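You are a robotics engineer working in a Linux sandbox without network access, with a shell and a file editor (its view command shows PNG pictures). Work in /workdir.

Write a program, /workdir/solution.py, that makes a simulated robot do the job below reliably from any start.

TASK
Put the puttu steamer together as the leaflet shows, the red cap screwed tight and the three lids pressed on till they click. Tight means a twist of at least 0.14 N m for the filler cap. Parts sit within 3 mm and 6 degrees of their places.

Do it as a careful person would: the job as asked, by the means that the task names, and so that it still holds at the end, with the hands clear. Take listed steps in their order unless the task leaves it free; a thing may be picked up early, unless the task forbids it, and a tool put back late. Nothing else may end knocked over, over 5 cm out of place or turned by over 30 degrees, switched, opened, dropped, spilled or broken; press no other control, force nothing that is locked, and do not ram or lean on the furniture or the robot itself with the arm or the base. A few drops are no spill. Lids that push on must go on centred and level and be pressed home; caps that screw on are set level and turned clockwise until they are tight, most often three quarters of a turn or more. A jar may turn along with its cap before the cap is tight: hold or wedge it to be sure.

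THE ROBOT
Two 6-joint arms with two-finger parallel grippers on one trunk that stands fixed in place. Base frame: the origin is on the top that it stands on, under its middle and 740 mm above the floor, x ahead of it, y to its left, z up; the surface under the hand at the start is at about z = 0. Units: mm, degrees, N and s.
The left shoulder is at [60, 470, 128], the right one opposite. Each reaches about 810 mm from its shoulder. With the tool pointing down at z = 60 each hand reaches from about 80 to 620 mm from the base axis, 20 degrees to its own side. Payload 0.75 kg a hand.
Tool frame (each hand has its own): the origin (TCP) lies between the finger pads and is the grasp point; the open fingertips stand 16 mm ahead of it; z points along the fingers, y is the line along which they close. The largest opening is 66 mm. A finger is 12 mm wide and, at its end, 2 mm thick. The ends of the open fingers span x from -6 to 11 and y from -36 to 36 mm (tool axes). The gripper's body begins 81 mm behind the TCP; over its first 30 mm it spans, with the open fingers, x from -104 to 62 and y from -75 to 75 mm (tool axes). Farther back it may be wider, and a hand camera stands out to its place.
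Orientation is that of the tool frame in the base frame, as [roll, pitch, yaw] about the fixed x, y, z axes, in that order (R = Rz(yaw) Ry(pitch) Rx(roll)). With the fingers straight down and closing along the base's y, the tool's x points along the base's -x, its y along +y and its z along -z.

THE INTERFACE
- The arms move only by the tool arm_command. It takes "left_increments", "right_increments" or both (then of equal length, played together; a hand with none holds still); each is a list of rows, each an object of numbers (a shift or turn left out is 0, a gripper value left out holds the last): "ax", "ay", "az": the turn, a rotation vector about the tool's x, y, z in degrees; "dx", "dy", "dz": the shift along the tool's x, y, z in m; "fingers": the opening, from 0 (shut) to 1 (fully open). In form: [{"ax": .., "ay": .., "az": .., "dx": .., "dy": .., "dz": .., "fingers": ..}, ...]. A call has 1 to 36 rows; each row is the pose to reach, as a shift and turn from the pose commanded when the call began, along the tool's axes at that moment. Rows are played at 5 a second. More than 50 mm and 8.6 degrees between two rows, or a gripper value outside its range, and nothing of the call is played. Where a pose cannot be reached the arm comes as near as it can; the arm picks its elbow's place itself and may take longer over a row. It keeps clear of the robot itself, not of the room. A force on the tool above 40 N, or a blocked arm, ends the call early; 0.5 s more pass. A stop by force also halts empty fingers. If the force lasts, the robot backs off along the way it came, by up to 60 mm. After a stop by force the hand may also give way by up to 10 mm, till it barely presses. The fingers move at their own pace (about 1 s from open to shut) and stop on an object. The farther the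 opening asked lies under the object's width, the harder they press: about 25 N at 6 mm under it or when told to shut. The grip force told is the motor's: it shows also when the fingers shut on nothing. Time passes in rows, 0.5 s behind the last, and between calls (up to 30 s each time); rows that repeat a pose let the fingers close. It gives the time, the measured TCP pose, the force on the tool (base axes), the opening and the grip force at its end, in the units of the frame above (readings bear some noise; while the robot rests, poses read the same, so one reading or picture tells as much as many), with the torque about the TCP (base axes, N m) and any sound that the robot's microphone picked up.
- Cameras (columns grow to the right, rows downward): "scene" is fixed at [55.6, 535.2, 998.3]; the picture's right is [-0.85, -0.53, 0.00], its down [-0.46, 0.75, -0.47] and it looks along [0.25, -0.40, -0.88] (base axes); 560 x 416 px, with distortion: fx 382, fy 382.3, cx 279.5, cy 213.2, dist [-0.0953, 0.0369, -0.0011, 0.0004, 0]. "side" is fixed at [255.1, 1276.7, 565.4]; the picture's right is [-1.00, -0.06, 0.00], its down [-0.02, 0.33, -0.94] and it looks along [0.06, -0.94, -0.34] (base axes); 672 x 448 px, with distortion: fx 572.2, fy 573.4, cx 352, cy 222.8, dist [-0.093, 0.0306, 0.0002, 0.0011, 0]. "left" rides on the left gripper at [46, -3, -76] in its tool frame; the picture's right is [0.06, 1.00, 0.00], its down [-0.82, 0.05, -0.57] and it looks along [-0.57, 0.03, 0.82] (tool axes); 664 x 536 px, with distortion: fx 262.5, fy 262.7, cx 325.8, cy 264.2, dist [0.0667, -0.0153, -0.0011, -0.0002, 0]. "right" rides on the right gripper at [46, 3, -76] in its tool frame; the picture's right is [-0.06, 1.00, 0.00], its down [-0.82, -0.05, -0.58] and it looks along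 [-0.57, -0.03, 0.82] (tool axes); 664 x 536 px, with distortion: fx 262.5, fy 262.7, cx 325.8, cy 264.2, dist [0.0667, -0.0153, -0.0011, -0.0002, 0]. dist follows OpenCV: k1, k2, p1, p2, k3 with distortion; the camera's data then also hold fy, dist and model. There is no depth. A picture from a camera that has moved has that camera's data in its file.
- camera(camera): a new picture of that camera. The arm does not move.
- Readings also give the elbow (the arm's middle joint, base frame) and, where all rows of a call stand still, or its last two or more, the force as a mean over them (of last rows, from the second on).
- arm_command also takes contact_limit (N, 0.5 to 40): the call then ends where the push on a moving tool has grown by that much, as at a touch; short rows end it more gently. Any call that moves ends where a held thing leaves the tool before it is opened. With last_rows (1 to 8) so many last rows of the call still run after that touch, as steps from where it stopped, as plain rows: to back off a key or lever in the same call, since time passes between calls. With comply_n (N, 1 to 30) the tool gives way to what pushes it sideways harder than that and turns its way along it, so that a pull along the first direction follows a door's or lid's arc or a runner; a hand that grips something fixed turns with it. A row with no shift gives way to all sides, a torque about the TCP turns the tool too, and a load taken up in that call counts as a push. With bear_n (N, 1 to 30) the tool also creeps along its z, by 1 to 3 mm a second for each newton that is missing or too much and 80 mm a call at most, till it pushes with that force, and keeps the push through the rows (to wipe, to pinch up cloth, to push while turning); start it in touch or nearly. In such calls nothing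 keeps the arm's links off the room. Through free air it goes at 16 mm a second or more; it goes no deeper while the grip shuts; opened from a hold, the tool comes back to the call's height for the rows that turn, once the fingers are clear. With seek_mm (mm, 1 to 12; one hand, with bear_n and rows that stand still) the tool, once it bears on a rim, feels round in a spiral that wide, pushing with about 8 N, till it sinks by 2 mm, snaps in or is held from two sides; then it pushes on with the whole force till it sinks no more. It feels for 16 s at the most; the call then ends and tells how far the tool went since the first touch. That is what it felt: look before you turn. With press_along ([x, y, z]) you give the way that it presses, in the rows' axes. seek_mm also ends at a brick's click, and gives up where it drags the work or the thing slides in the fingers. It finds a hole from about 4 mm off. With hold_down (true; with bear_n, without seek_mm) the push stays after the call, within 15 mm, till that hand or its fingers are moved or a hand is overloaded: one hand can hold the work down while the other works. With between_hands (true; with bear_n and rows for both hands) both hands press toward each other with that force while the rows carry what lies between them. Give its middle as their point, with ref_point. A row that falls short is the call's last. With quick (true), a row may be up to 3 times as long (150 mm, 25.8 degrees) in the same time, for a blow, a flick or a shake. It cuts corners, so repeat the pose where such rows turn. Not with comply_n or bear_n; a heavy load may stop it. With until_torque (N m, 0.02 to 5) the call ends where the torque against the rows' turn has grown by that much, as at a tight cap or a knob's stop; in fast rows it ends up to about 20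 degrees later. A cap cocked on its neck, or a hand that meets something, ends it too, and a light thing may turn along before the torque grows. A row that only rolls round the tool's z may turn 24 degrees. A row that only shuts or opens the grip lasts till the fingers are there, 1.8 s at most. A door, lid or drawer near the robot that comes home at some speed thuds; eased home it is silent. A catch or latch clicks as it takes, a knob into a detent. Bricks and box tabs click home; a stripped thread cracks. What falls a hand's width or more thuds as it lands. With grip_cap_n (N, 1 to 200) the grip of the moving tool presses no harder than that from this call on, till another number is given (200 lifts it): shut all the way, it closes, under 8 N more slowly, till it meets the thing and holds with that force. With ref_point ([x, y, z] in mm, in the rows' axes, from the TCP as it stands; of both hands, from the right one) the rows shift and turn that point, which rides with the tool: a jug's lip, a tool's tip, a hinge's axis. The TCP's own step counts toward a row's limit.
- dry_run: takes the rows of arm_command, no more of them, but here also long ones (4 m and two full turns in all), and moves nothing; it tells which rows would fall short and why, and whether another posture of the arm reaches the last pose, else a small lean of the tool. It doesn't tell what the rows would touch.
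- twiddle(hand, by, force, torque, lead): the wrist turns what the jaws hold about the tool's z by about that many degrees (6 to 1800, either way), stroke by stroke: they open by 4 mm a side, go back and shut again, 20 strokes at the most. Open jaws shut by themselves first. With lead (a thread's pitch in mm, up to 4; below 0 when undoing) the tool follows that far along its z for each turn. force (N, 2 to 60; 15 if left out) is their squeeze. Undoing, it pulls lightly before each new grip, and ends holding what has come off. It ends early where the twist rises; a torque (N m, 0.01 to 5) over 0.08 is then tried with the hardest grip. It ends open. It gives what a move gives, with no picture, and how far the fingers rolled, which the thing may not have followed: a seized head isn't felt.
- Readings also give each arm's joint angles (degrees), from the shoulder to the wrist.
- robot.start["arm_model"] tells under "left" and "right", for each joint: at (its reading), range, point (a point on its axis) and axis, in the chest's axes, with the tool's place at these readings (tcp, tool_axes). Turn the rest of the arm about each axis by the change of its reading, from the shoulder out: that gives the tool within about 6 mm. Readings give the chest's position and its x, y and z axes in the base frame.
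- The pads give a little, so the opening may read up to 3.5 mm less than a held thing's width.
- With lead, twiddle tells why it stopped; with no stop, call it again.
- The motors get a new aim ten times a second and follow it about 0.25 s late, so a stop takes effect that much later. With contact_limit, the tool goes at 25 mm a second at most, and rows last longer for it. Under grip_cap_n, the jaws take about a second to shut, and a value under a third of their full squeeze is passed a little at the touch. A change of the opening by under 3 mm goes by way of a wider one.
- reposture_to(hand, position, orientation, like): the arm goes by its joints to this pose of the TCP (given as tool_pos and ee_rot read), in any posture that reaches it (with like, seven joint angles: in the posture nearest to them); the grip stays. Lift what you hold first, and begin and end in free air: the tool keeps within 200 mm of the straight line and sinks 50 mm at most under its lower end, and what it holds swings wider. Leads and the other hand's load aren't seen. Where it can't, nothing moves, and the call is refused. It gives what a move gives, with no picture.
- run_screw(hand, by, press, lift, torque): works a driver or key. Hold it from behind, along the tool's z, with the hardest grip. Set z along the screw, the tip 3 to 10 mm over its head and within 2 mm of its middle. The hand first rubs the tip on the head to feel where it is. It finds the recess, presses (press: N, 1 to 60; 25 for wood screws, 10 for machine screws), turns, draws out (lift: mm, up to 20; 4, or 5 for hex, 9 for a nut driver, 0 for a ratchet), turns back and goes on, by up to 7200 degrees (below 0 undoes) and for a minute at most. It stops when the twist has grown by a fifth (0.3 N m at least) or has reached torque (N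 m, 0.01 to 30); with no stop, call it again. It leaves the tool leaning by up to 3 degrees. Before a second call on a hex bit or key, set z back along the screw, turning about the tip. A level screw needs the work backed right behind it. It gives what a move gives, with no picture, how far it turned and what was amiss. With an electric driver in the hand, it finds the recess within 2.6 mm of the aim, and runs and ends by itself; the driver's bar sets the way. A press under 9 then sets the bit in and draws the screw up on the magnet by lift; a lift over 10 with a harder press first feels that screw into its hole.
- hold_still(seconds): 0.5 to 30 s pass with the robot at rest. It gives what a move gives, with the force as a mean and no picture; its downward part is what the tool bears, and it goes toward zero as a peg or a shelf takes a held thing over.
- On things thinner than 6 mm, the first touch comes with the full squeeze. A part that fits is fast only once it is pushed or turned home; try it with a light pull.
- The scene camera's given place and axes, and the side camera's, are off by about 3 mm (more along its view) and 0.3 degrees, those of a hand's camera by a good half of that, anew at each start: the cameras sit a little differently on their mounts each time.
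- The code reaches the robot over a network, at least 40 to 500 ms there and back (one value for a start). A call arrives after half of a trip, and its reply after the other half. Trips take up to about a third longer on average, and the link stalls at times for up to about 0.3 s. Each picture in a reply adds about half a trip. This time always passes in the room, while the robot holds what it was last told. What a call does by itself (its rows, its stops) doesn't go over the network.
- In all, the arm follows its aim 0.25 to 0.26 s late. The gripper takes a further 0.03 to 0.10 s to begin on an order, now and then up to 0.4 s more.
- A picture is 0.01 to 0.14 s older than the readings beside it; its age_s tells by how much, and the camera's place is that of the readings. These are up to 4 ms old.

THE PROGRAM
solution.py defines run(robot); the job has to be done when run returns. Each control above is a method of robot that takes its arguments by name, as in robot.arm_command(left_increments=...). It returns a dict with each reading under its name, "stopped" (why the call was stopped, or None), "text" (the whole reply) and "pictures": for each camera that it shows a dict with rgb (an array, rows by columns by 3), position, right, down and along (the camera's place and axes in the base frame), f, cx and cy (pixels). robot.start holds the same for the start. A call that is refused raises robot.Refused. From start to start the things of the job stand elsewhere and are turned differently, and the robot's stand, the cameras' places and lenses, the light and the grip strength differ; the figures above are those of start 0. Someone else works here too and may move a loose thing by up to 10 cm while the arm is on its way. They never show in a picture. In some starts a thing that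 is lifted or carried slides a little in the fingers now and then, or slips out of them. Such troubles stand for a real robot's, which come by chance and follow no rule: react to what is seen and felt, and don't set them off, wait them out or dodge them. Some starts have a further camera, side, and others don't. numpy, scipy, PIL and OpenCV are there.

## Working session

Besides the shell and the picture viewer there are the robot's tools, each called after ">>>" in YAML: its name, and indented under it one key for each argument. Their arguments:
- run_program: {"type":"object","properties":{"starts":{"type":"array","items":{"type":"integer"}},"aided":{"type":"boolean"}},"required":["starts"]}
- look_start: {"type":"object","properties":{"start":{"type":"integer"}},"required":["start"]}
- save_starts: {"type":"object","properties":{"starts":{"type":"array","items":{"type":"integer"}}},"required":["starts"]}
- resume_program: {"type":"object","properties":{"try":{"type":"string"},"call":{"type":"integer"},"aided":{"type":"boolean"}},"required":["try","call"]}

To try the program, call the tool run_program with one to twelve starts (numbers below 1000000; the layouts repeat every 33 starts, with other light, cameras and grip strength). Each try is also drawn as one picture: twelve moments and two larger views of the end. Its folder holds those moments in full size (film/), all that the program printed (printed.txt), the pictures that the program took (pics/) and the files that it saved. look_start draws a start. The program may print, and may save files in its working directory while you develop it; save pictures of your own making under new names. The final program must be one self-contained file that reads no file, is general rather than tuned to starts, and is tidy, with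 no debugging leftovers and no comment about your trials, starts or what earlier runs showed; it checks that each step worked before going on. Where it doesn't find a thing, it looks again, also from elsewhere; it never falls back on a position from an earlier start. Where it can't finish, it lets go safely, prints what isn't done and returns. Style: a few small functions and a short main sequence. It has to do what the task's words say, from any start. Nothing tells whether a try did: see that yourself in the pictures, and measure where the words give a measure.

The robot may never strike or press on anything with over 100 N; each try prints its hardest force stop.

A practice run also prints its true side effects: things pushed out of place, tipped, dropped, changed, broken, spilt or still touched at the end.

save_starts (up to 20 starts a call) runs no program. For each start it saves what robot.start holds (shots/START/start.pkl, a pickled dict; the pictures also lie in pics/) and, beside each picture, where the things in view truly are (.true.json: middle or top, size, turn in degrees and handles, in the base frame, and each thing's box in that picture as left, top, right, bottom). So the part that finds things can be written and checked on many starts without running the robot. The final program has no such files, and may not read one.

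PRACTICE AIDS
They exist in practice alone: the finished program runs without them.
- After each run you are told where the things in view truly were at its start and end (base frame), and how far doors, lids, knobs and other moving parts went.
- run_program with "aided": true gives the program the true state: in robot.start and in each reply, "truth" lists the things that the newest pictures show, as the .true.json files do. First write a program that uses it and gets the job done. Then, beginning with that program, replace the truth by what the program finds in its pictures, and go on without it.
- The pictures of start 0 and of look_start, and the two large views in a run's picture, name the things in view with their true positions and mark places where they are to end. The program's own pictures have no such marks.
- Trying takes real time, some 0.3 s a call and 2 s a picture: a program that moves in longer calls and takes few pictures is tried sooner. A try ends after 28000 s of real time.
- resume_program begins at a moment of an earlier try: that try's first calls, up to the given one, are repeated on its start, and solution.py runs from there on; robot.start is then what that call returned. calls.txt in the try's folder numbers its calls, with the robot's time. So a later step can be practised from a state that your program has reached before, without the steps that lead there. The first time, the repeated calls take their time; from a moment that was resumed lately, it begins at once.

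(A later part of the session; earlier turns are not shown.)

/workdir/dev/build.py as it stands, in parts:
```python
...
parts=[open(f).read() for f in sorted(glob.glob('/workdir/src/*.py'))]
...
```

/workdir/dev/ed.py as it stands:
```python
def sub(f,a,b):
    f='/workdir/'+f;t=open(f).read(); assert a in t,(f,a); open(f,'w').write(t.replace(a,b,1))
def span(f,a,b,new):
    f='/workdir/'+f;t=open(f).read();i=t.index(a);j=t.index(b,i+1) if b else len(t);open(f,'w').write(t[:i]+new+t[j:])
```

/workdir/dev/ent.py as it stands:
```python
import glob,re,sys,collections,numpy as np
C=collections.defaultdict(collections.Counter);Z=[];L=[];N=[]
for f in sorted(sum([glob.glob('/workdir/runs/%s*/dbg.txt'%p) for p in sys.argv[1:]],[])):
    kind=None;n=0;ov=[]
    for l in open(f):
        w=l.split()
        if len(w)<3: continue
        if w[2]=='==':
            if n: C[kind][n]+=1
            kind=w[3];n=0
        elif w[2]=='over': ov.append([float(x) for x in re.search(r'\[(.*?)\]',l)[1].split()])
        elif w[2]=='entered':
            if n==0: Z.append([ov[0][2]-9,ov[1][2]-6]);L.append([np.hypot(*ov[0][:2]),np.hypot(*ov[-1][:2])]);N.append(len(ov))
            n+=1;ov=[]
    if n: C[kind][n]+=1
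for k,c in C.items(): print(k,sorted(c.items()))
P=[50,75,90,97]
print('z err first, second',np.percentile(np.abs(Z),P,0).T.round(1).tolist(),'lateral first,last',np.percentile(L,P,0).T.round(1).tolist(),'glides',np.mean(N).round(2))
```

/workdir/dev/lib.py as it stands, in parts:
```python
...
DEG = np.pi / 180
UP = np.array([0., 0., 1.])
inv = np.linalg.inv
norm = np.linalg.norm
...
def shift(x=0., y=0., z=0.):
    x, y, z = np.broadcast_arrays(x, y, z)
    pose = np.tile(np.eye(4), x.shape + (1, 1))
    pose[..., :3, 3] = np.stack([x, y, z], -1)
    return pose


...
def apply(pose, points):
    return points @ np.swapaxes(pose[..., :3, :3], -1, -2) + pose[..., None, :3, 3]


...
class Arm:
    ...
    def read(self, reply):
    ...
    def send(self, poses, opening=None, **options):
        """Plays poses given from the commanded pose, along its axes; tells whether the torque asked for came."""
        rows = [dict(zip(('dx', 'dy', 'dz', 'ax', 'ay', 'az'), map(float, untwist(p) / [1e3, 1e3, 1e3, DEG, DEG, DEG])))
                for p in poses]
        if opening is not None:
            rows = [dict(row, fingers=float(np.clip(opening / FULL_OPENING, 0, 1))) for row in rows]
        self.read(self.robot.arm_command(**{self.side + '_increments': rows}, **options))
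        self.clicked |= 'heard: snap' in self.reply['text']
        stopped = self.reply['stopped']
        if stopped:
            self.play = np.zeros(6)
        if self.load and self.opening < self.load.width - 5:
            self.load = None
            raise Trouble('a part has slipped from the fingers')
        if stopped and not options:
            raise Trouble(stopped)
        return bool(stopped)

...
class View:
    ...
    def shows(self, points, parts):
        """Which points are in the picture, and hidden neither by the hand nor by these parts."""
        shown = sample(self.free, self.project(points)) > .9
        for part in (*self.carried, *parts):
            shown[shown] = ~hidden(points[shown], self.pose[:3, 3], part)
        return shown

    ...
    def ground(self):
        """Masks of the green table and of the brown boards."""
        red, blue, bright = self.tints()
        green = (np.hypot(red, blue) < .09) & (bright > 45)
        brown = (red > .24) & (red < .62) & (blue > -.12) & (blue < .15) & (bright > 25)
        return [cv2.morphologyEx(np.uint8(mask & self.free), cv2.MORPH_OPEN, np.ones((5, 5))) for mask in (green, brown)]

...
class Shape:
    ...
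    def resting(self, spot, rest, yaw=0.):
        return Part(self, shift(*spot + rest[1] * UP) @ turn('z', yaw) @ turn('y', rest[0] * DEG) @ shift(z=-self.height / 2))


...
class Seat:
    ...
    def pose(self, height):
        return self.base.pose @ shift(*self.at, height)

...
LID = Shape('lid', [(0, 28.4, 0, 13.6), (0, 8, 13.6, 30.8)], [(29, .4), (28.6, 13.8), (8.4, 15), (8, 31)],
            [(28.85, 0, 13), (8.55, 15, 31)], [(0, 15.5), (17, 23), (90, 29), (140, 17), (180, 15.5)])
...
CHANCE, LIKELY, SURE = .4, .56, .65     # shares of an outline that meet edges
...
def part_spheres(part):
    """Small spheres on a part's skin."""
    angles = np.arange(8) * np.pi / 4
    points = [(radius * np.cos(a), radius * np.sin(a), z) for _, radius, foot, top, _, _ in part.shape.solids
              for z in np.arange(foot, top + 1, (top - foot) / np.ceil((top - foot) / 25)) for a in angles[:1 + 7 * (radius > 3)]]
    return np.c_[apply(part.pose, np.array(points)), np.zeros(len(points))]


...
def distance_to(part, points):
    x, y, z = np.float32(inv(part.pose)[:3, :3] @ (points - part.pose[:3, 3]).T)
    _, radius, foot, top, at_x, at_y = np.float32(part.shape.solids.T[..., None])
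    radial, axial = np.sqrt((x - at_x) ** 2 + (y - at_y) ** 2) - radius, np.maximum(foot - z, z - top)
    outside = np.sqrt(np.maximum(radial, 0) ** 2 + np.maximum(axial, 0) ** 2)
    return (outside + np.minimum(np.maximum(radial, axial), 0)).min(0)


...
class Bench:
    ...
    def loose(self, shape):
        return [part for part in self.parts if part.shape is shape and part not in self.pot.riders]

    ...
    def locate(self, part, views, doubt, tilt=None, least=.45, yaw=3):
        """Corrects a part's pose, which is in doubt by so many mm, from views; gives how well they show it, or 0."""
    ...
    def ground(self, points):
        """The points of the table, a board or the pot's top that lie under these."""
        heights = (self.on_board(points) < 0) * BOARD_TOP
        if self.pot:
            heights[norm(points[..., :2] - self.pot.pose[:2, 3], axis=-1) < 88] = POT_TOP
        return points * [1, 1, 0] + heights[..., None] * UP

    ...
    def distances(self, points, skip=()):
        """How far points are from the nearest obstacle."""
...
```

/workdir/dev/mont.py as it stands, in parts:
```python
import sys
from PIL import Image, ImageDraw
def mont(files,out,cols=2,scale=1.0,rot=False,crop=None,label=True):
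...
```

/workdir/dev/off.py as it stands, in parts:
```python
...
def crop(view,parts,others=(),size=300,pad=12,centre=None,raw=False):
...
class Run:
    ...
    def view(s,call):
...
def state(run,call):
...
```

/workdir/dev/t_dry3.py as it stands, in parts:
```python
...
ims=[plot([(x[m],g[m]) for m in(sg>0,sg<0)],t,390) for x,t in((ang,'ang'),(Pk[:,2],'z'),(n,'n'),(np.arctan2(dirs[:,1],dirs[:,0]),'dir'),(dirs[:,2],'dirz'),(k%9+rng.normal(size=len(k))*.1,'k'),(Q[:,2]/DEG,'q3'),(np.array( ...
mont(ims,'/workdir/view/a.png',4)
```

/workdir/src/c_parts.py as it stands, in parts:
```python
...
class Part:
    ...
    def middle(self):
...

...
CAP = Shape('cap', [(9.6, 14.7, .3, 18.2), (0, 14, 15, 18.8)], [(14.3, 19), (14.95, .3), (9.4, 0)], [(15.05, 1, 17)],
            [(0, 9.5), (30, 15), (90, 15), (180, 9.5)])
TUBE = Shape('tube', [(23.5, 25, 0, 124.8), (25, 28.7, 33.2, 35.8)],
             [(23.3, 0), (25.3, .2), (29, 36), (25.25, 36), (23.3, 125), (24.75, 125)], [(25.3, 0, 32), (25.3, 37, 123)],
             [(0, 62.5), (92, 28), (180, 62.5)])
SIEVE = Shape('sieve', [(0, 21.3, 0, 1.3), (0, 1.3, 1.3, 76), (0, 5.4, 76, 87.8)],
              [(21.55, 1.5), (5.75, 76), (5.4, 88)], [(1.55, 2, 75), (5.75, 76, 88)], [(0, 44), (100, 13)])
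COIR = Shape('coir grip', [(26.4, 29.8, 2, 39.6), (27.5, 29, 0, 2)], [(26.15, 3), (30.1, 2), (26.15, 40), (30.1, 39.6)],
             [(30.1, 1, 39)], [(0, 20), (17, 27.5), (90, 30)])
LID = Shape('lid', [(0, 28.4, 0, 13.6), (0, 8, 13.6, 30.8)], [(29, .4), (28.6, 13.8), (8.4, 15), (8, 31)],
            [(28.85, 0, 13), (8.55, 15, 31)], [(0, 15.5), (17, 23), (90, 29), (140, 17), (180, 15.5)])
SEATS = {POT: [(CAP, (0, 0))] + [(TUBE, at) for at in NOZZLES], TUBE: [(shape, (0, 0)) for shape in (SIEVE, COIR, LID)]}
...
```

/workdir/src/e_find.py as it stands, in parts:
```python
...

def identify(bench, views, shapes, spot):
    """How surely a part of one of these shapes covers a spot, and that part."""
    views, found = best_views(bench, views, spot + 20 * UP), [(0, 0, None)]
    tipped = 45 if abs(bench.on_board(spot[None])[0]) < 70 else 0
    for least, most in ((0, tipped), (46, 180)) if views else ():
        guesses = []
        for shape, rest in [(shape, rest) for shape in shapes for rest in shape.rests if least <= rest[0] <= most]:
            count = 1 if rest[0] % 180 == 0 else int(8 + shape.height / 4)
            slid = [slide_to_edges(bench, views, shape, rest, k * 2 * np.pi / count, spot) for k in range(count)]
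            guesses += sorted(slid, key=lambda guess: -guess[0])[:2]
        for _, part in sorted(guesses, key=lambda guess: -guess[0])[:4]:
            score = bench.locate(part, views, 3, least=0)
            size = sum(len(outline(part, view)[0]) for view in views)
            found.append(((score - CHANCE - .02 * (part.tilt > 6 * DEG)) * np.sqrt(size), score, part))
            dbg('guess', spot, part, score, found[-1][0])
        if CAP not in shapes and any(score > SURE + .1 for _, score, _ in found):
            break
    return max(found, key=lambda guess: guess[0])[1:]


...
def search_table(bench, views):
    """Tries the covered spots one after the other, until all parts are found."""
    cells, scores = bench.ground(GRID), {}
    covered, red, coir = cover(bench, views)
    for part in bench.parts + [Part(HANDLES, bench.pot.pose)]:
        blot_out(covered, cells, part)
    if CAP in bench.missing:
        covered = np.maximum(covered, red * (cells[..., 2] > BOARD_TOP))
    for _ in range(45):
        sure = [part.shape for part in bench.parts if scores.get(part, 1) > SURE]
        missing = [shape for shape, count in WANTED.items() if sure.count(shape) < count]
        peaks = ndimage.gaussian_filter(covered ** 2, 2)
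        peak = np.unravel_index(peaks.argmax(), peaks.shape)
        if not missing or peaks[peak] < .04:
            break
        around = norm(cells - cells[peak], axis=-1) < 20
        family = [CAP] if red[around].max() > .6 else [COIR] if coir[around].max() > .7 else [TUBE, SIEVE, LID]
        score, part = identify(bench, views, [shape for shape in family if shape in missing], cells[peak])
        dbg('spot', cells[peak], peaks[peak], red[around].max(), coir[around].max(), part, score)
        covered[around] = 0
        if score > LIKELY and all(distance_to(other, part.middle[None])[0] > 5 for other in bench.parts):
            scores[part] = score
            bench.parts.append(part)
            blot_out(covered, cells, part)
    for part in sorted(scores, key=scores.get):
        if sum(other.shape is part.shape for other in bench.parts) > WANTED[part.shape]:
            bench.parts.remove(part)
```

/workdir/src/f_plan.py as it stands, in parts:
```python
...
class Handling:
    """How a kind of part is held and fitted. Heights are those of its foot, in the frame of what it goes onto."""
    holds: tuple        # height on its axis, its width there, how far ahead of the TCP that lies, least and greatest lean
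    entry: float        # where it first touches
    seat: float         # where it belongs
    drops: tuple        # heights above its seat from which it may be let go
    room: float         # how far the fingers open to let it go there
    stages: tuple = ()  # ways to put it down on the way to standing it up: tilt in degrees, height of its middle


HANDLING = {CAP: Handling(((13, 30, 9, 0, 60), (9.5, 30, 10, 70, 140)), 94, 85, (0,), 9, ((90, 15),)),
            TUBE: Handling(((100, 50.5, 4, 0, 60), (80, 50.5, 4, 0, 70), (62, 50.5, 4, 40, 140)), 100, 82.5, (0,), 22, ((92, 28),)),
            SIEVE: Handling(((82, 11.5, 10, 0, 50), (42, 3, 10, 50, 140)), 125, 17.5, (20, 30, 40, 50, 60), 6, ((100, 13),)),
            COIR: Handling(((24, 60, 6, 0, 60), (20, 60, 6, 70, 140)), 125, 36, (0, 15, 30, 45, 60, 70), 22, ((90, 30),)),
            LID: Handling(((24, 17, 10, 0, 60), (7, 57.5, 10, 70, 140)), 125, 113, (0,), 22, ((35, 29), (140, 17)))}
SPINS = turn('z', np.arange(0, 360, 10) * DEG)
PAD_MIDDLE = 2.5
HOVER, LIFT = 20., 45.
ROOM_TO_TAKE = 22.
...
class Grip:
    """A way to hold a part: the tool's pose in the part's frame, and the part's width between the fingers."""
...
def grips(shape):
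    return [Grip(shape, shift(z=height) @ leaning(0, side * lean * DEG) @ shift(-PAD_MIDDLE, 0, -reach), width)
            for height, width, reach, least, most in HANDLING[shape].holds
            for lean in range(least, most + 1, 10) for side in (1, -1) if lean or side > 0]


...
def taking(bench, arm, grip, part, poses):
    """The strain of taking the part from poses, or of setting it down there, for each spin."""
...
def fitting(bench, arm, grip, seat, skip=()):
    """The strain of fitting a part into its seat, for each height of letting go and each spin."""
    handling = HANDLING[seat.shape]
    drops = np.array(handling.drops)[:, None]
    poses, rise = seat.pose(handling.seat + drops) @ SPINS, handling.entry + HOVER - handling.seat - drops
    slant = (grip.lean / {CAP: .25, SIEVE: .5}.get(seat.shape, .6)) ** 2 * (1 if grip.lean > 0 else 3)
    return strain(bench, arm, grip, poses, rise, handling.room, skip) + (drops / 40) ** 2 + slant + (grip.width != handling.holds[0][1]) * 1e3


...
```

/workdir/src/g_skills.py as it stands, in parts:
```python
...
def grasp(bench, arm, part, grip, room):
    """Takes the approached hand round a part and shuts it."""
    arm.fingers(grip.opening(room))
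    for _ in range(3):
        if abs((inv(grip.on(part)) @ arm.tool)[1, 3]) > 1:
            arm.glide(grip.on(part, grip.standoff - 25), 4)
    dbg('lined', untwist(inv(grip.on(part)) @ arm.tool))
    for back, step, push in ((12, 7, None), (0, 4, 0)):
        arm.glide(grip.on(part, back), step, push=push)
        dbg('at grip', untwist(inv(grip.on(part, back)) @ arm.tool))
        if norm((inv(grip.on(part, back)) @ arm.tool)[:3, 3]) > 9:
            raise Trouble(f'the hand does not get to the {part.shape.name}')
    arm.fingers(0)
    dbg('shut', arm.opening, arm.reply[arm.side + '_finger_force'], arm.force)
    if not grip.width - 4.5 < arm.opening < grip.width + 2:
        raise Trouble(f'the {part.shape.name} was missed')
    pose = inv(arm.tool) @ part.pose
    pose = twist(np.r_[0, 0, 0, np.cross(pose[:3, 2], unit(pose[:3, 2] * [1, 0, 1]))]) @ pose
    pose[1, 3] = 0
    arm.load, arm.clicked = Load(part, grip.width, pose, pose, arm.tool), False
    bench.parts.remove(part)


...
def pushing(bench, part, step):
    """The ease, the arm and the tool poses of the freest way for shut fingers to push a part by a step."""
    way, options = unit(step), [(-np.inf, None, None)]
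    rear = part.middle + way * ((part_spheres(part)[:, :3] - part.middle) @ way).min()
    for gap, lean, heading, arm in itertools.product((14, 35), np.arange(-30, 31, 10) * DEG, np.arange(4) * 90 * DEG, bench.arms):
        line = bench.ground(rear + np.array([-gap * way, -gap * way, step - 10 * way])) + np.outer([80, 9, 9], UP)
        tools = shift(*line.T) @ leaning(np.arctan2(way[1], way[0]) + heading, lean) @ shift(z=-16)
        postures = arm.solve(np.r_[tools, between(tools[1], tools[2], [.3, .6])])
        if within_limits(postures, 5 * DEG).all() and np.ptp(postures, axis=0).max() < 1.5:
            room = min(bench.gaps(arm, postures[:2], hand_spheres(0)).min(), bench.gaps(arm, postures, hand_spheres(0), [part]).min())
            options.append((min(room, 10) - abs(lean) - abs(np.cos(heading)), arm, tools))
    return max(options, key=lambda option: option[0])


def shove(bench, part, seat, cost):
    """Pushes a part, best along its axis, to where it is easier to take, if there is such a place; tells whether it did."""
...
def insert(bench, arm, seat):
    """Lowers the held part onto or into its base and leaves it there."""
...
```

```bash
cd /workdir; python3 dev/ent.py 021; for s in 112 113 116 117; do echo "--- $s"; grep -E "== (TROUBLE|DROP|shove|settle|pushed|reversed)" runs/021_start$s/dbg.txt | cut -c1-110 | sed 's/== //; s/a part has slipped from the fingers/slip/' | head -24; done; for s in 114 115; do echo "--- $s"; grep -E "== (shove|settle|pushed|reversed)" runs/021_start$s/dbg.txt | cut -c1-110; done
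```

```text
cap [(1, 5), (2, 1)]
tube [(1, 18)]
sieve [(1, 14), (2, 4)]
coir [(1, 18)]
lid [(1, 15), (3, 1)]
z err first, second [[1.4, 2.0, 2.7, 4.4], [0.8, 1.6, 2.7, 3.2]] lateral first,last [[1.3, 2.0, 2.9, 3.4], [0.7, 1.2, 1.8, 2.2]] glides 2.7
--- 112
59 167s DROP cap@[ 278.9 -372.2   73.5] t86
61 170s TROUBLE slip 
104 281s shove cap@[ 301.7 -395.2   23.3] t178 21.93 [34.3 -6.9  0. ]
111 318s pushed cap@[ 331.  -397.1   24.8] t176 [29.3 -1.9  1.5]
344 862s TROUBLE slip 
399 1008s TROUBLE slip 
525 1318s TROUBLE stopped in row 12 (right hand): the held thing left the tool; the commanded pose is now t
667 1672s TROUBLE the sieve has shifted in the fingers 
670 1684s TROUBLE stopped in row 13 (right hand): the held thing left the tool; the commanded pose is now t
811 2025s DROP coir grip@[263.2 274.7  94. ] t88
813 2029s TROUBLE slip 
856 2145s shove coir grip@[237.9 394.2  32.4] t0 31.69 [36.6 41.   0. ]
863 2176s pushed coir grip@[278.5 436.6  31. ] t0 [40.6 42.4 -1.4]
967 2398s DROP lid@[ 238.8 -249.9   75.6] t98
969 2401s TROUBLE slip 
1018 2538s shove lid@[ 186.3 -321.4   16.6] t0 24.56 [-28.6 -20.2   0. ]
1028 2576s pushed lid@[ 166.5 -338.1   16.6] t0 [-19.7 -16.7  -0.1]
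--- 113
48 138s TROUBLE the cap is not where it was 
198 501s shove tube@[ 95.6 335.3  27.3] t92 39.16 [35.   0.6  0. ]
206 524s pushed tube@[138.1 336.1  29.5] t91 [42.5  0.8  2.2]
219 554s DROP tube@[337.8 189.6 116.9] t85
221 557s TROUBLE slip 
346 847s shove tube@[357.4 194.1  35.5] t99 17.71 [-79.7   6.6   0. ]
367 917s TROUBLE the tube has shifted in the fingers 
426 1071s TROUBLE the tube has shifted in the fingers 
488 1228s TROUBLE the pot is not where it was 
734 1714s DROP coir grip@[427.5 276.6 101.9] t94
736 1717s TROUBLE slip 
784 1841s shove coir grip@[413.8 204.5  31. ] t25 23.32 [55.   1.3  0. ]
791 1869s pushed coir grip@[460.7 185.4  25.9] t14 [ 47.  -19.2  -5.1]
834 1957s DROP lid@[ 213.  -323.3   66.1] t86
836 1960s TROUBLE slip 
879 2062s shove lid@[ 387.6 -290.3   28.8] t0 18.42 [ 15.1 -31.6   0. ]
886 2091s pushed lid@[ 399.5 -313.6   29.2] t0 [ 11.9 -23.4   0.4]
937 2189s shove lid@[  94.6 -365.8   17. ] t135 inf None
937 2189s TROUBLE no lid can be brought to its place 
978 2298s shove lid@[  90.7 -362.8   16.7] t135 inf None
978 2298s TROUBLE no lid can be brought to its place 
1018 2406s shove lid@[  96.5 -359.4   21.5] t135 inf None
1018 2406s TROUBLE no lid can be brought to its place 
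1058 2513s shove lid@[  96.7 -354.4   17.9] t140 inf None
--- 116
150 347s shove tube@[ 56.5 109.7  27.9] t91 13.93 [31.9 14.5  0. ]
161 382s pushed tube@[ 69.6 100.8  30. ] t92 [13.1 -8.9  2.2]
177 418s DROP tube@[257.5 418.   96.5] t88
179 421s TROUBLE slip 
538 1125s TROUBLE the coir grip is not where it was 
621 1304s DROP coir grip@[379.8 403.6  74.6] t94
623 1307s TROUBLE slip 
666 1406s shove coir grip@[224.8 318.2  32. ] t0 5.73 [-72.6 -33.7   0. ]
673 1431s pushed coir grip@[147.5 283.6  20.2] t0 [-77.3 -34.6 -11.9]
748 1565s DROP lid@[ 297.5 -323.9   77.9] t111
750 1568s TROUBLE slip 
798 1675s shove lid@[ 265.9 -379.8   27.5] t0 6.27 [ 24.8 -49.1   0. ]
802 1717s TROUBLE stopped in row 6 (right hand): the force on the tool passed its limit at 44 N (the readin
925 1997s TROUBLE the lid is not where it was 
964 2086s shove lid@[444.6 -56.8  17.6] t140 inf None
964 2086s TROUBLE no lid can be brought to its place 
1059 2389s TROUBLE the lid was missed 
1108 2498s shove lid@[444.7 -63.4  19.5] t134 inf None
1108 2498s TROUBLE no lid can be brought to its place 
1154 2632s shove lid@[564.3 124.1  19.4] t143 inf None
1154 2632s TROUBLE no lid can be brought to its place 
1200 2767s shove lid@[566.2 122.6  16.4] t142 inf None
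1200 2767s TROUBLE no lid can be brought to its place 
1253 2938s TROUBLE the lid has shifted in the fingers 
--- 117
60 154s DROP cap@[ 321.9 -211.6  135. ] t95
62 157s TROUBLE slip 
109 267s shove cap@[ 274.  -168.6   15.7] t90 14.99 [ 63.  -49.3   0. ]
116 303s pushed cap@[ 330.1 -210.1   15.9] t89 [ 56.2 -41.5   0.2]
116 303s shove cap@[ 330.1 -210.1   15.9] t89 12.15 [ 48.3 -26.3   0. ]
251 614s shove tube@[409.5 481.1  28.4] t91 8.04 [ -1.4 -80.    0. ]
259 641s pushed tube@[409.2 411.5  30.2] t93 [ -0.3 -69.6   1.8]
500 1077s TROUBLE the coir grip is not where it was 
559 1215s DROP coir grip@[271.1 116.9  75.1] t90
561 1218s TROUBLE slip 
608 1325s shove coir grip@[271.  117.   41.2] t91 16.76 [-25.9 -23.5   0. ]
615 1351s pushed coir grip@[256.4  98.2  40.4] t95 [-14.5 -18.8  -0.9]
714 1529s DROP lid@[ 293.3 -404.9   96.5] t87
716 1532s TROUBLE slip 
763 1640s shove lid@[ 259.9 -368.9   30. ] t175 18.53 [-73.5  31.6   0. ]
767 1660s TROUBLE stopped in row 6 (right hand): the force on the tool passed its limit at 43 N (the readin
898 1943s TROUBLE the lid did not stay where it was put 
--- 114
117 292s == shove cap@[118.4 -80.7  11.6] t0 7.16 [ 18.7 -77.8   0. ]
125 334s == pushed cap@[ 139.8 -153.1    9.6] t0 [ 21.4 -72.4  -2. ]
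574 1249s == shove coir grip@[279.4 483.   30.9] t0 18.81 [ 45.  -31.6   0. ]
581 1277s == pushed coir grip@[320.6 442.2  30.8] t0 [ 41.2 -40.8  -0.2]
705 1529s == shove lid@[ 172.1 -177.8   14.6] t0 26.77 [-32.7 -44.2   0. ]
712 1555s == pushed lid@[ 148.5 -219.7   16.7] t0 [-23.6 -41.9   2.1]
--- 115
108 295s == shove cap@[ 330.5 -343.    22.8] t0 21.34 [-46.1 -65.4   0. ]
115 333s == pushed cap@[ 293.1 -405.2   21. ] t0 [-37.4 -62.2  -1.8]
251 661s == shove tube@[ 74.9 263.   27.4] t92 10.16 [55.   0.8  0. ]
259 693s == pushed tube@[137.6 265.3  31.5] t92 [62.7  2.3  4.1]
532 1273s == shove coir grip@[360.6 198.3  29.5] t0 12.85 [46.5 29.4  0. ]
539 1302s == pushed coir grip@[412.  229.7  30.3] t0 [51.4 31.4  0.8]
676 1604s == shove lid@[ 212.9 -204.5   28. ] t0 9.11 [-34.    8.3   0. ]
683 1630s == pushed lid@[ 181.1 -202.4   26.6] t0 [-31.8   2.1  -1.5]
```

```bash
cd /workdir/dev; python3 - <<'E'
from off import *
for n,c0,c1 in(('021_start116',798,806),('021_start117',763,770)):
    r=Run(n);a=r.arms['right']
    for c in range(c0,c1):
        nm,k,rep=r.calls[c]
        if nm!='arm_command' or 'right_increments' not in k: continue
        a.read(rep);t=a.tool;print(c,len(k['right_increments']),'tip',apply(t,np.array([[3,0,16.]]))[0].round(1),'z',t[:3,2],'y',t[:3,1],a.force,a.opening)
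E
awk '$1>=802 && $1<=965' ../runs/021_start116/dbg.txt | grep -E "==|spot" | grep -E "==|lid" | cut -c1-130 | head -30
```

```text
798 27 tip [ 278.4 -468.   322.6] z [ 0.01  0.01 -1.  ] y [-0.    1.    0.01] [ 3.4 -0.3  4.1] 65.5
799 12 tip [ 242.5 -343.    90.2] z [-0.01  0.   -1.  ] y [-0.45  0.89  0.01] [ 0.1 -0.5  3.4] 0.0
800 11 tip [ 243.4 -343.7   19. ] z [-0.01 -0.   -1.  ] y [-0.45  0.89  0.  ] [1.  1.9 2.9] 0.0
801 20 tip [ 269.6 -386.5   13.2] z [ 0.    0.02 -1.  ] y [-0.46  0.89  0.01] [-11.3   7.5  22.2] 0.0
802 6 tip [ 270.6 -388.3   13.2] z [ 0.02 -0.01 -1.  ] y [-0.45  0.89 -0.01] [-0.5 -0.6 -0.1] 0.0
803 2 tip [ 271.  -389.3   13.2] z [ 0.02 -0.01 -1.  ] y [-0.45  0.89 -0.02] [ 0.9 -0.7  3.3] 7.8
804 10 tip [ 268.8 -386.6   62.7] z [ 0.01 -0.01 -1.  ] y [-0.46  0.89 -0.01] [ 1.5 -0.5 -3.5] 8.1
805 2 tip [ 269.3 -386.2   63.8] z [ 0.01 -0.01 -1.  ] y [-0.46  0.89 -0.01] [-0.7 -1.4 -3.3] 66.0
763 27 tip [ 276.4 -474.2  327.5] z [ 0.    0.01 -1.  ] y [0.01 1.   0.01] [ 4.2 -0.9  4.4] 65.8
764 14 tip [ 297.4 -388.2   91.4] z [-0. -0. -1.] y [-0.92  0.4   0.  ] [ 0.7 -0.2  3.7] 0.0
765 12 tip [ 297.1 -386.6   20.2] z [ 0.  0. -1.] y [-0.92  0.39 -0.  ] [1.2 0.  2.4] 0.0
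766 26 tip [ 225.  -354.3   13.1] z [ 0.01  0.01 -1.  ] y [-0.92  0.4  -0.01] [ 7.1 -0.2  5.1] 0.0
767 6 tip [ 225.1 -353.3   13.6] z [-0.02  0.02 -1.  ] y [-0.92  0.39  0.03] [1.1 0.3 0.5] 0.0
768 2 tip [ 223.9 -352.7   13.4] z [-0.02  0.02 -1.  ] y [-0.92  0.39  0.03] [0.4 1.  2.9] 7.8
769 10 tip [ 225.6 -355.3   63.1] z [-0.02  0.02 -1.  ] y [-0.92  0.39  0.02] [-1.3 -0.1 -2.8] 8.1
802 1717s == TROUBLE stopped in row 6 (right hand): the force on the tool passed its limit at 44 N (the readings are from after th
845 1814s spot [ 288. -416.    0.] 0.93 0.00 0.06 lid@[ 284.3 -430.8   16.3] t2 0.84
845 1814s spot [ 369. -416.    0.] 0.92 0.00 0.14 lid@[ 372.6 -427.2   15.8] t0 0.85
845 1814s spot [ 213. -362.    0.] 0.90 0.00 0.00 lid@[ 214.9 -350.3   21.6] t142 0.61
845 1814s spot [531. 112.   0.] 0.79 0.00 0.19 lid@[565.9 125.9  16.9] t139 0.52
845 1814s spot [531. 166.   0.] 0.69 0.00 0.23 lid@[568.  177.   29.6] t94 0.45
845 1814s spot [534.   1.   0.] 0.69 0.00 0.26 lid@[498.2  -6.   18.2] t138 0.58
845 1814s spot [522. -26.   0.] 0.57 0.00 0.34 lid@[488.3   2.3  13.1] t0 0.50
845 1814s spot [537.  82.   0.] 0.52 0.00 0.16 lid@[566.7  77.1  30.3] t99 0.45
845 1814s spot [531. -56.   0.] 0.49 0.00 0.20 lid@[577.6 -48.9  17. ] t139 0.48
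845 1814s spot [534. 139.   0.] 0.48 0.00 0.22 lid@[566.2 124.   16.5] t141 0.51
845 1814s spot [537.  31.   0.] 0.44 0.00 0.29 lid@[566.8  39.2  30.1] t86 0.43
845 1814s spot [504. 136.   0.] 0.39 0.09 0.34 lid@[460.9 128.3  27.6] t97 0.44
845 1814s spot [501. -44.   0.] 0.38 0.07 0.23 lid@[497.7  -6.4  18.1] t138 0.59
845 1814s spot [477. -62.   0.] 0.33 0.07 0.19 lid@[445.7 -50.6  16.9] t139 0.48
845 1814s spot [ 219. -398.    0.] 0.30 0.00 0.00 lid@[ 216.8 -365.5   25.8] t91 0.45
845 1814s spot [474. -95.   0.] 0.30 0.00 0.16 lid@[454.7 -65.   27.1] t97 0.46
845 1814s spot [471. 190.   0.] 0.29 0.00 0.11 lid@[433.9 160.   33.8] t90 0.44
845 1814s spot [ 168. -329.    0.] 0.26 0.00 0.00 lid@[ 200.1 -354.4   30.5] t88 0.43
845 1814s spot [-30. 358.   0.] 0.24 0.00 0.00 lid@[-26.9 330.7  16.3] t144 0.44
845 1814s spot [ 711. -173.    0.] 0.24 0.00 0.00 lid@[ 734.2 -200.1   17. ] t142 0.42
845 1814s spot [  3. -80.   0.] 0.24 0.00 0.00 lid@[  5.2 -29.7  20.3] t140 0.54
845 1814s spot [366. -56.   0.] 0.22 0.00 0.14 lid@[373.2 -17.2  15.5] t142 0.67
845 1814s == stock [] [('cap', np.True_), ('tube', np.True_), ('tube', np.True_), ('tube', np.True_), ('sieve', True), ('sieve', T
845 1814s == lid [ 372.6 -427.2   15.8] 0.01 right 50.00 32.34 5.77 False
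872 1889s == lid [ 284.3 -430.8   16.3] 1.74 right -10.00 33.41 4.52 lid@[ 288.  -143.    27.4] t0
893 1932s == lid [ 289.7 -143.7   27.8] 0.01 left 30.00 33.91 1.45 False
922 1982s == lid [ 214.9 -350.3   21.6] 141.74 right 100.00 7.73 6.73 lid@[ 288. -143.   41.] t35
925 1997s == TROUBLE the lid is not where it was 
964 2086s spot [531. -20.   0.] 0.84 0.00 0.23 lid@[494.3  17.4  13.4] t0 0.81
```

```bash
cd /workdir/dev; python3 - <<'E'
from off import *
r=Run('021_start116');ims=[]
def near(pt,c0,c1,n):
    ks=[k for k in r.files if c0<k<=c1 and r.view(k).shows(np.array([pt]),[])[0]]
    return sorted(ks,key=lambda k:norm(r.view(k).pose[:3,3]-pt))[:n]
for pt,pad in(([213,-357,26.],30),([444,-57,17.],45),([565,124,17.],45)):
    pt=np.array(pt);p=LID.resting(pt*[1,1,0],(140,17))
    for k in near(pt,803,964,5):
        im=crop(r.view(k),[p],[],240,pad=pad,raw=True);cv2.putText(im,str(k),(3,14),0,.5,(255,255,0));ims.append(im)
mont(ims,'/workdir/view/a.png',5)
print([t for t in r.view(925).truth if 'lid' in t['name']])
E
awk '$1>=964' ../runs/021_start116/dbg.txt | grep -E "== lid|spot \[ ?2[012][0-9]\. +-3[3-7]" | cut -c1-110 | head -24
```

```text
[{'name': 'vented lid', 'centre': [470.0, 47.0, 211.0], 'size': [58.0, 58.0, 31.0], 'yaw': 24.0, 'tilt': 0, 'foot_top_z': [195.0, 226.0]}, {'name': 'vented lid', 'centre': [393.0, 94.0, 211.0], 'size': [58.0, 58.0, 31.0], 'yaw': -48.0, 'tilt': 0, 'foot_top_z': [195.0, 226.0]}, {'name': 'vented lid', 'centre': [213.0, -349.0, 26.0], 'size': [58.0, 58.0, 31.0], 'yaw': 58.0, 'tilt': 114, 'foot_top_z': [-16.0, 68.0]}]
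964 2086s spot [ 213. -353.    0.] 0.83 0.00 0.00 lid@[ 210.7 -343.8   29.5] t86 0.57
964 2086s == lid [444.6 -56.8  17.6] 139.99 left 0.00 34.00 inf False
1007 2212s spot [ 213. -356.    0.] 0.91 0.00 0.00 lid@[ 219.4 -352.9   30.1] t86 0.54
1007 2212s spot [ 219. -332.    0.] 0.29 0.00 0.00 lid@[ 219.5 -353.    30. ] t86 0.55
1050 2343s spot [ 213. -356.    0.] 0.90 0.00 0.00 lid@[ 219.8 -352.4   29.4] t85 0.55
1050 2343s spot [ 219. -332.    0.] 0.33 0.00 0.00 lid@[ 212.5 -352.4   29.9] t87 0.58
1050 2343s == lid [ 212.5 -352.4   29.9] 87.28 right -60.00 26.83 5.79 lid@[246. -17.  29.] t35
1108 2498s spot [ 213. -356.    0.] 0.91 0.00 0.00 lid@[ 211.7 -352.2   28.4] t87 0.58
1108 2498s == lid [444.7 -63.4  19.5] 133.58 left 0.00 34.00 inf False
1154 2632s spot [ 213. -356.    0.] 0.91 0.00 0.00 lid@[ 220.2 -352.5   29. ] t85 0.55
1154 2632s spot [ 225. -341.   12.] 0.26 0.00 0.00 lid@[ 220.2 -352.4   29.1] t85 0.54
1154 2632s spot [ 201. -335.    0.] 0.20 0.00 0.00 lid@[ 220.2 -353.2   28.8] t86 0.53
1154 2632s == lid [564.3 124.1  19.4] 143.41 left 0.00 34.00 inf False
1200 2767s spot [ 213. -356.    0.] 0.91 0.00 0.00 lid@[ 211.  -351.    26.2] t86 0.57
1200 2767s == lid [566.2 122.6  16.4] 141.72 left 0.00 34.00 inf False
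1240 2887s spot [ 213. -356.    0.] 0.92 0.00 0.00 lid@[ 216.  -350.8   21.4] t139 0.57
1240 2887s == lid [ 216.  -350.8   21.4] 139.15 right 90.00 9.50 7.82 lid@[ 288. -143.   41.] t35
1307 3066s spot [ 213. -356.    0.] 0.89 0.00 0.00 lid@[ 214.1 -349.5   21.6] t141 0.59
1307 3066s == lid [ 214.1 -349.5   21.6] 140.87 right 100.00 7.73 8.22 lid@[ 288. -143.   41.] t35
1355 3202s spot [ 213. -356.    0.] 0.90 0.00 0.00 lid@[ 215.1 -349.8   21.8] t141 0.53
1355 3202s spot [ 222. -332.    0.] 0.29 0.00 0.00 lid@[ 215.7 -350.3   22.1] t140 0.53
1393 3319s spot [ 213. -356.    0.] 0.90 0.00 0.00 lid@[ 216.  -351.    21.7] t140 0.55
1393 3319s == lid [ 215.9 -350.8   21.8] 139.84 right -90.00 4.50 9.04 lid@[ 288. -143.   41.] t35
1442 3469s spot [ 213. -356.    0.] 0.92 0.00 0.00 lid@[ 219.9 -353.    29.3] t85 0.53
```

View /workdir/view/a.png

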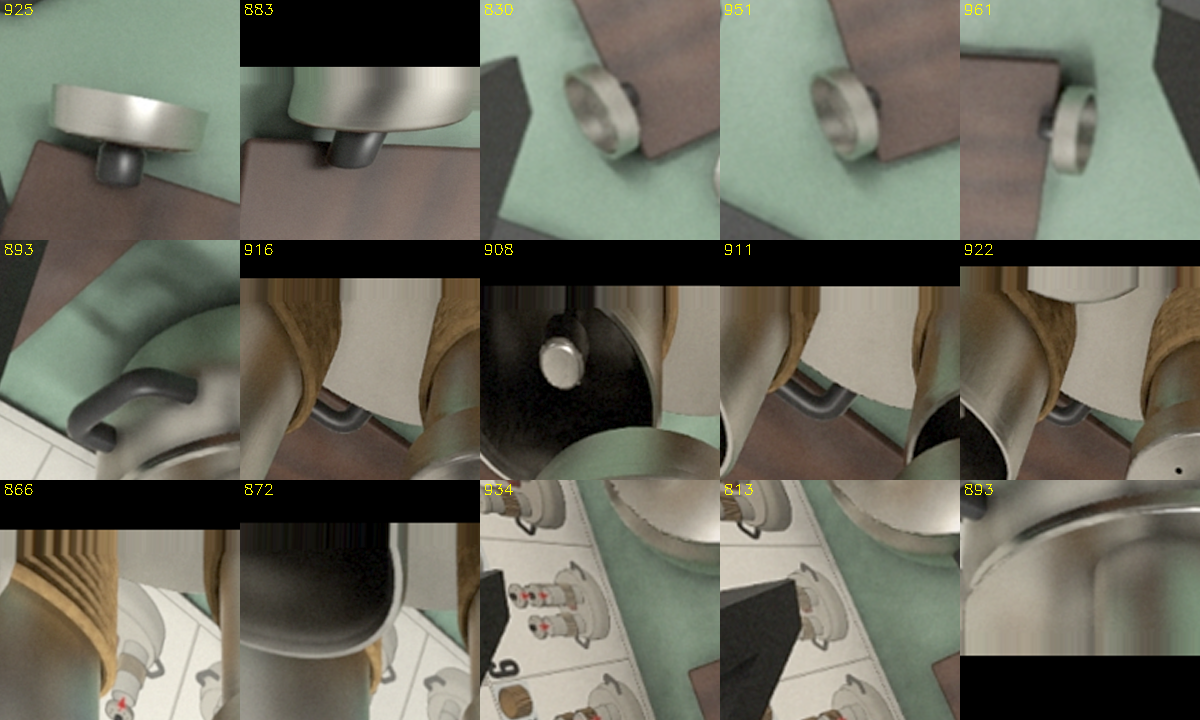

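```bash
cd /workdir; python3 - <<'E'
import sys;sys.path.insert(0,'/workdir/dev')
from ed import *
sub('src/g_skills.py',"""        line = bench.ground(rear + np.array([-gap * way, -gap * way, step - 10 * way])) + np.outer([80, 9, 9], UP)
""","""        line = bench.ground(rear + np.array([-gap * way, -gap * way, step - 10 * way]))
        line[:, 2] = line[:, 2].max() + np.array([80, 8, 8])
""")
sub('src/c_parts.py',"[(0, 15.5), (17, 23), (90, 29), (140, 17), (180, 15.5)]","[(0, 15.5), (17, 23), (90, 29), (115, 26), (140, 17), (160, 20), (180, 15.5)]")
sub('src/e_find.py',"""        if score > LIKELY and all(distance_to(other, part.middle[None])[0] > 5 for other in bench.parts):
""","""        if score > LIKELY:
""")
sub('src/e_find.py',"""            score = bench.locate(part, views, 3, least=0)
""","""            score = bench.locate(part, views, 3, least=0) * has_room(bench, part)
""")
sub('src/e_find.py',"def identify(",'''def has_room(bench, part):
    """Tells whether a part can be there without being inside something else."""
    skin = part_spheres(part)[:, :3]
    return bench.distances(part.middle + 4 * UP) > 0 and all(distance_to(other, skin).min() > -10 for other in bench.parts)


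def identify(''')
sub('src/f_plan.py',"    holds: tuple        # height on its axis, its width there, how far ahead of the TCP that lies, least and greatest lean",
"    holds: tuple        # height, distance from its axis, width there, how far ahead of the TCP, least and greatest lean")
span('src/f_plan.py',"HANDLING = {","SPINS =",'''HANDLING = {
    CAP: Handling(((13, 0, 30, 9, 0, 60), (9.5, 0, 30, 10, 70, 140)), 94, 85, (0,), 9, ((90, 15),)),
    TUBE: Handling(((100, 0, 50.5, 4, 0, 60), (80, 0, 50.5, 4, 0, 70), (62, 0, 50.5, 4, 40, 140)), 100, 82.5, (0,), 22, ((92, 28),)),
    SIEVE: Handling(((82, 0, 11.5, 10, 0, 50), (42, 0, 3, 10, 50, 140)), 125, 17.5, (20, 30, 40, 50, 60), 6, ((100, 13),)),
    COIR: Handling(((24, 0, 60, 6, 0, 60), (20, 0, 60, 6, 70, 140)), 125, 36, (0, 15, 30, 45, 60, 70), 22, ((90, 30),)),
    LID: Handling(((24, 0, 17, 10, 0, 60), (7, 0, 57.5, 10, 70, 140), (2, 27, 4, 11, 140, 180), (2, -27, 4, 11, 140, 180)),
                  125, 113, (0,), 22, ((35, 29), (140, 17)))}
''')
sub('src/f_plan.py',"Grip(shape, shift(z=height) @ leaning","Grip(shape, shift(0, aside, height) @ leaning")
sub('src/f_plan.py',"for height, width, reach, least, most in","for height, aside, width, reach, least, most in")
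sub('src/f_plan.py',"handling.holds[0][1]","handling.holds[0][2]")
sub('src/g_skills.py',"    pose[1, 3] = 0\n","    pose[1, 3] = inv(grip.tool)[1, 3]\n")
E
cd dev; python3 build.py lib; cat > t10.py <<'E'
from off import *
lib.dbg=lambda *a:None
def take(b,p,w=None): return min([taking(b,a,gr,p,p.pose).min() for a in b.arms[1:] for gr in grips(p.shape) if abs(gr.lean)<p.tilt+75*DEG and(w is None or (gr.width==4)==w)]+[np.inf])
lib.plan=lambda b,p,s,st:(take(b,p,False),)
class Done(Exception): pass
def tr(*a): raise Done
b=state('021_start113',937);b.travel=tr;b.parts=[p for p in b.parts if p not in b.loose(LID)]
for rad,ang in ((120,75),(128,40),(136,60))[int(sys.argv[1])::2]:
    line=[]
    for yaw in range(0,360,30):
        p=LID.resting(np.array([60+rad*np.cos(ang*DEG),-470+rad*np.sin(ang*DEG),0]),(140,17),(yaw+ang)*DEG);b.parts.append(p)
        c,w=take(b,p,False),take(b,p,True);s=''
        if c>500:
            try: shove(b,p,None,c)
            except Done: s='S'
        line.append('%.0f/%.0f%s'%(c,w,s));b.parts.remove(p)
    print(rad,' '.join(line),flush=True)
E
(python3 t10.py 0 > /tmp/a 2>&1 & python3 t10.py 1 > /tmp/b 2>&1; wait); cat /tmp/a /tmp/b
```

```text
120 inf/inf inf/inf inf/inf inf/1 inf/1 inf/0 inf/1 inf/0 inf/1 inf/1 inf/inf inf/inf
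136 1/inf 1/inf 8/1 inf/0S inf/0S inf/0S inf/0S inf/0S inf/0S inf/0S 8/1 1/inf
128 17/inf 20/inf 52/3 inf/1S inf/0S inf/0S inf/0S inf/0S inf/0S inf/1S 52/3 20/inf
```

```bash
cd /workdir && ls && wc -l src/*.py && ls bak | tail -20 && cat dev/build.py
```

```text
bak
dev
pics
runs
shots
solution.py
src
start0
view
  254 src/a_arm.py
  179 src/b_sight.py
  195 src/c_parts.py
  234 src/d_bench.py
  155 src/e_find.py
  149 src/f_plan.py
  333 src/g_skills.py
   78 src/h_main.py
 1577 total
solution_run019.py
src_a
src_ctx5_start
src_run015
src_run016
src_run017
src_run018
src_run019
import sys,glob,re
parts=[open(f).read() for f in sorted(glob.glob('/workdir/src/*.py'))]
txt='\n\n'.join(parts)
open('/workdir/dev/lib.py','w').write(txt+'\ndef dbg(*a): pass\n')
if len(sys.argv)>1:
    if sys.argv[1]=='lib': sys.exit()
    if 'def run(' in txt: txt=txt.replace('def run(','def main_run(')
    txt+=open('/workdir/dev/harness.py').read()+''.join(open(f).read() for f in sys.argv[1:])
else:
    txt=re.sub(r'(?m)^\s*dbg\(.*\n','',txt)
compile(txt,'solution.py','exec')
open('/workdir/solution.py','w').write(txt)
```

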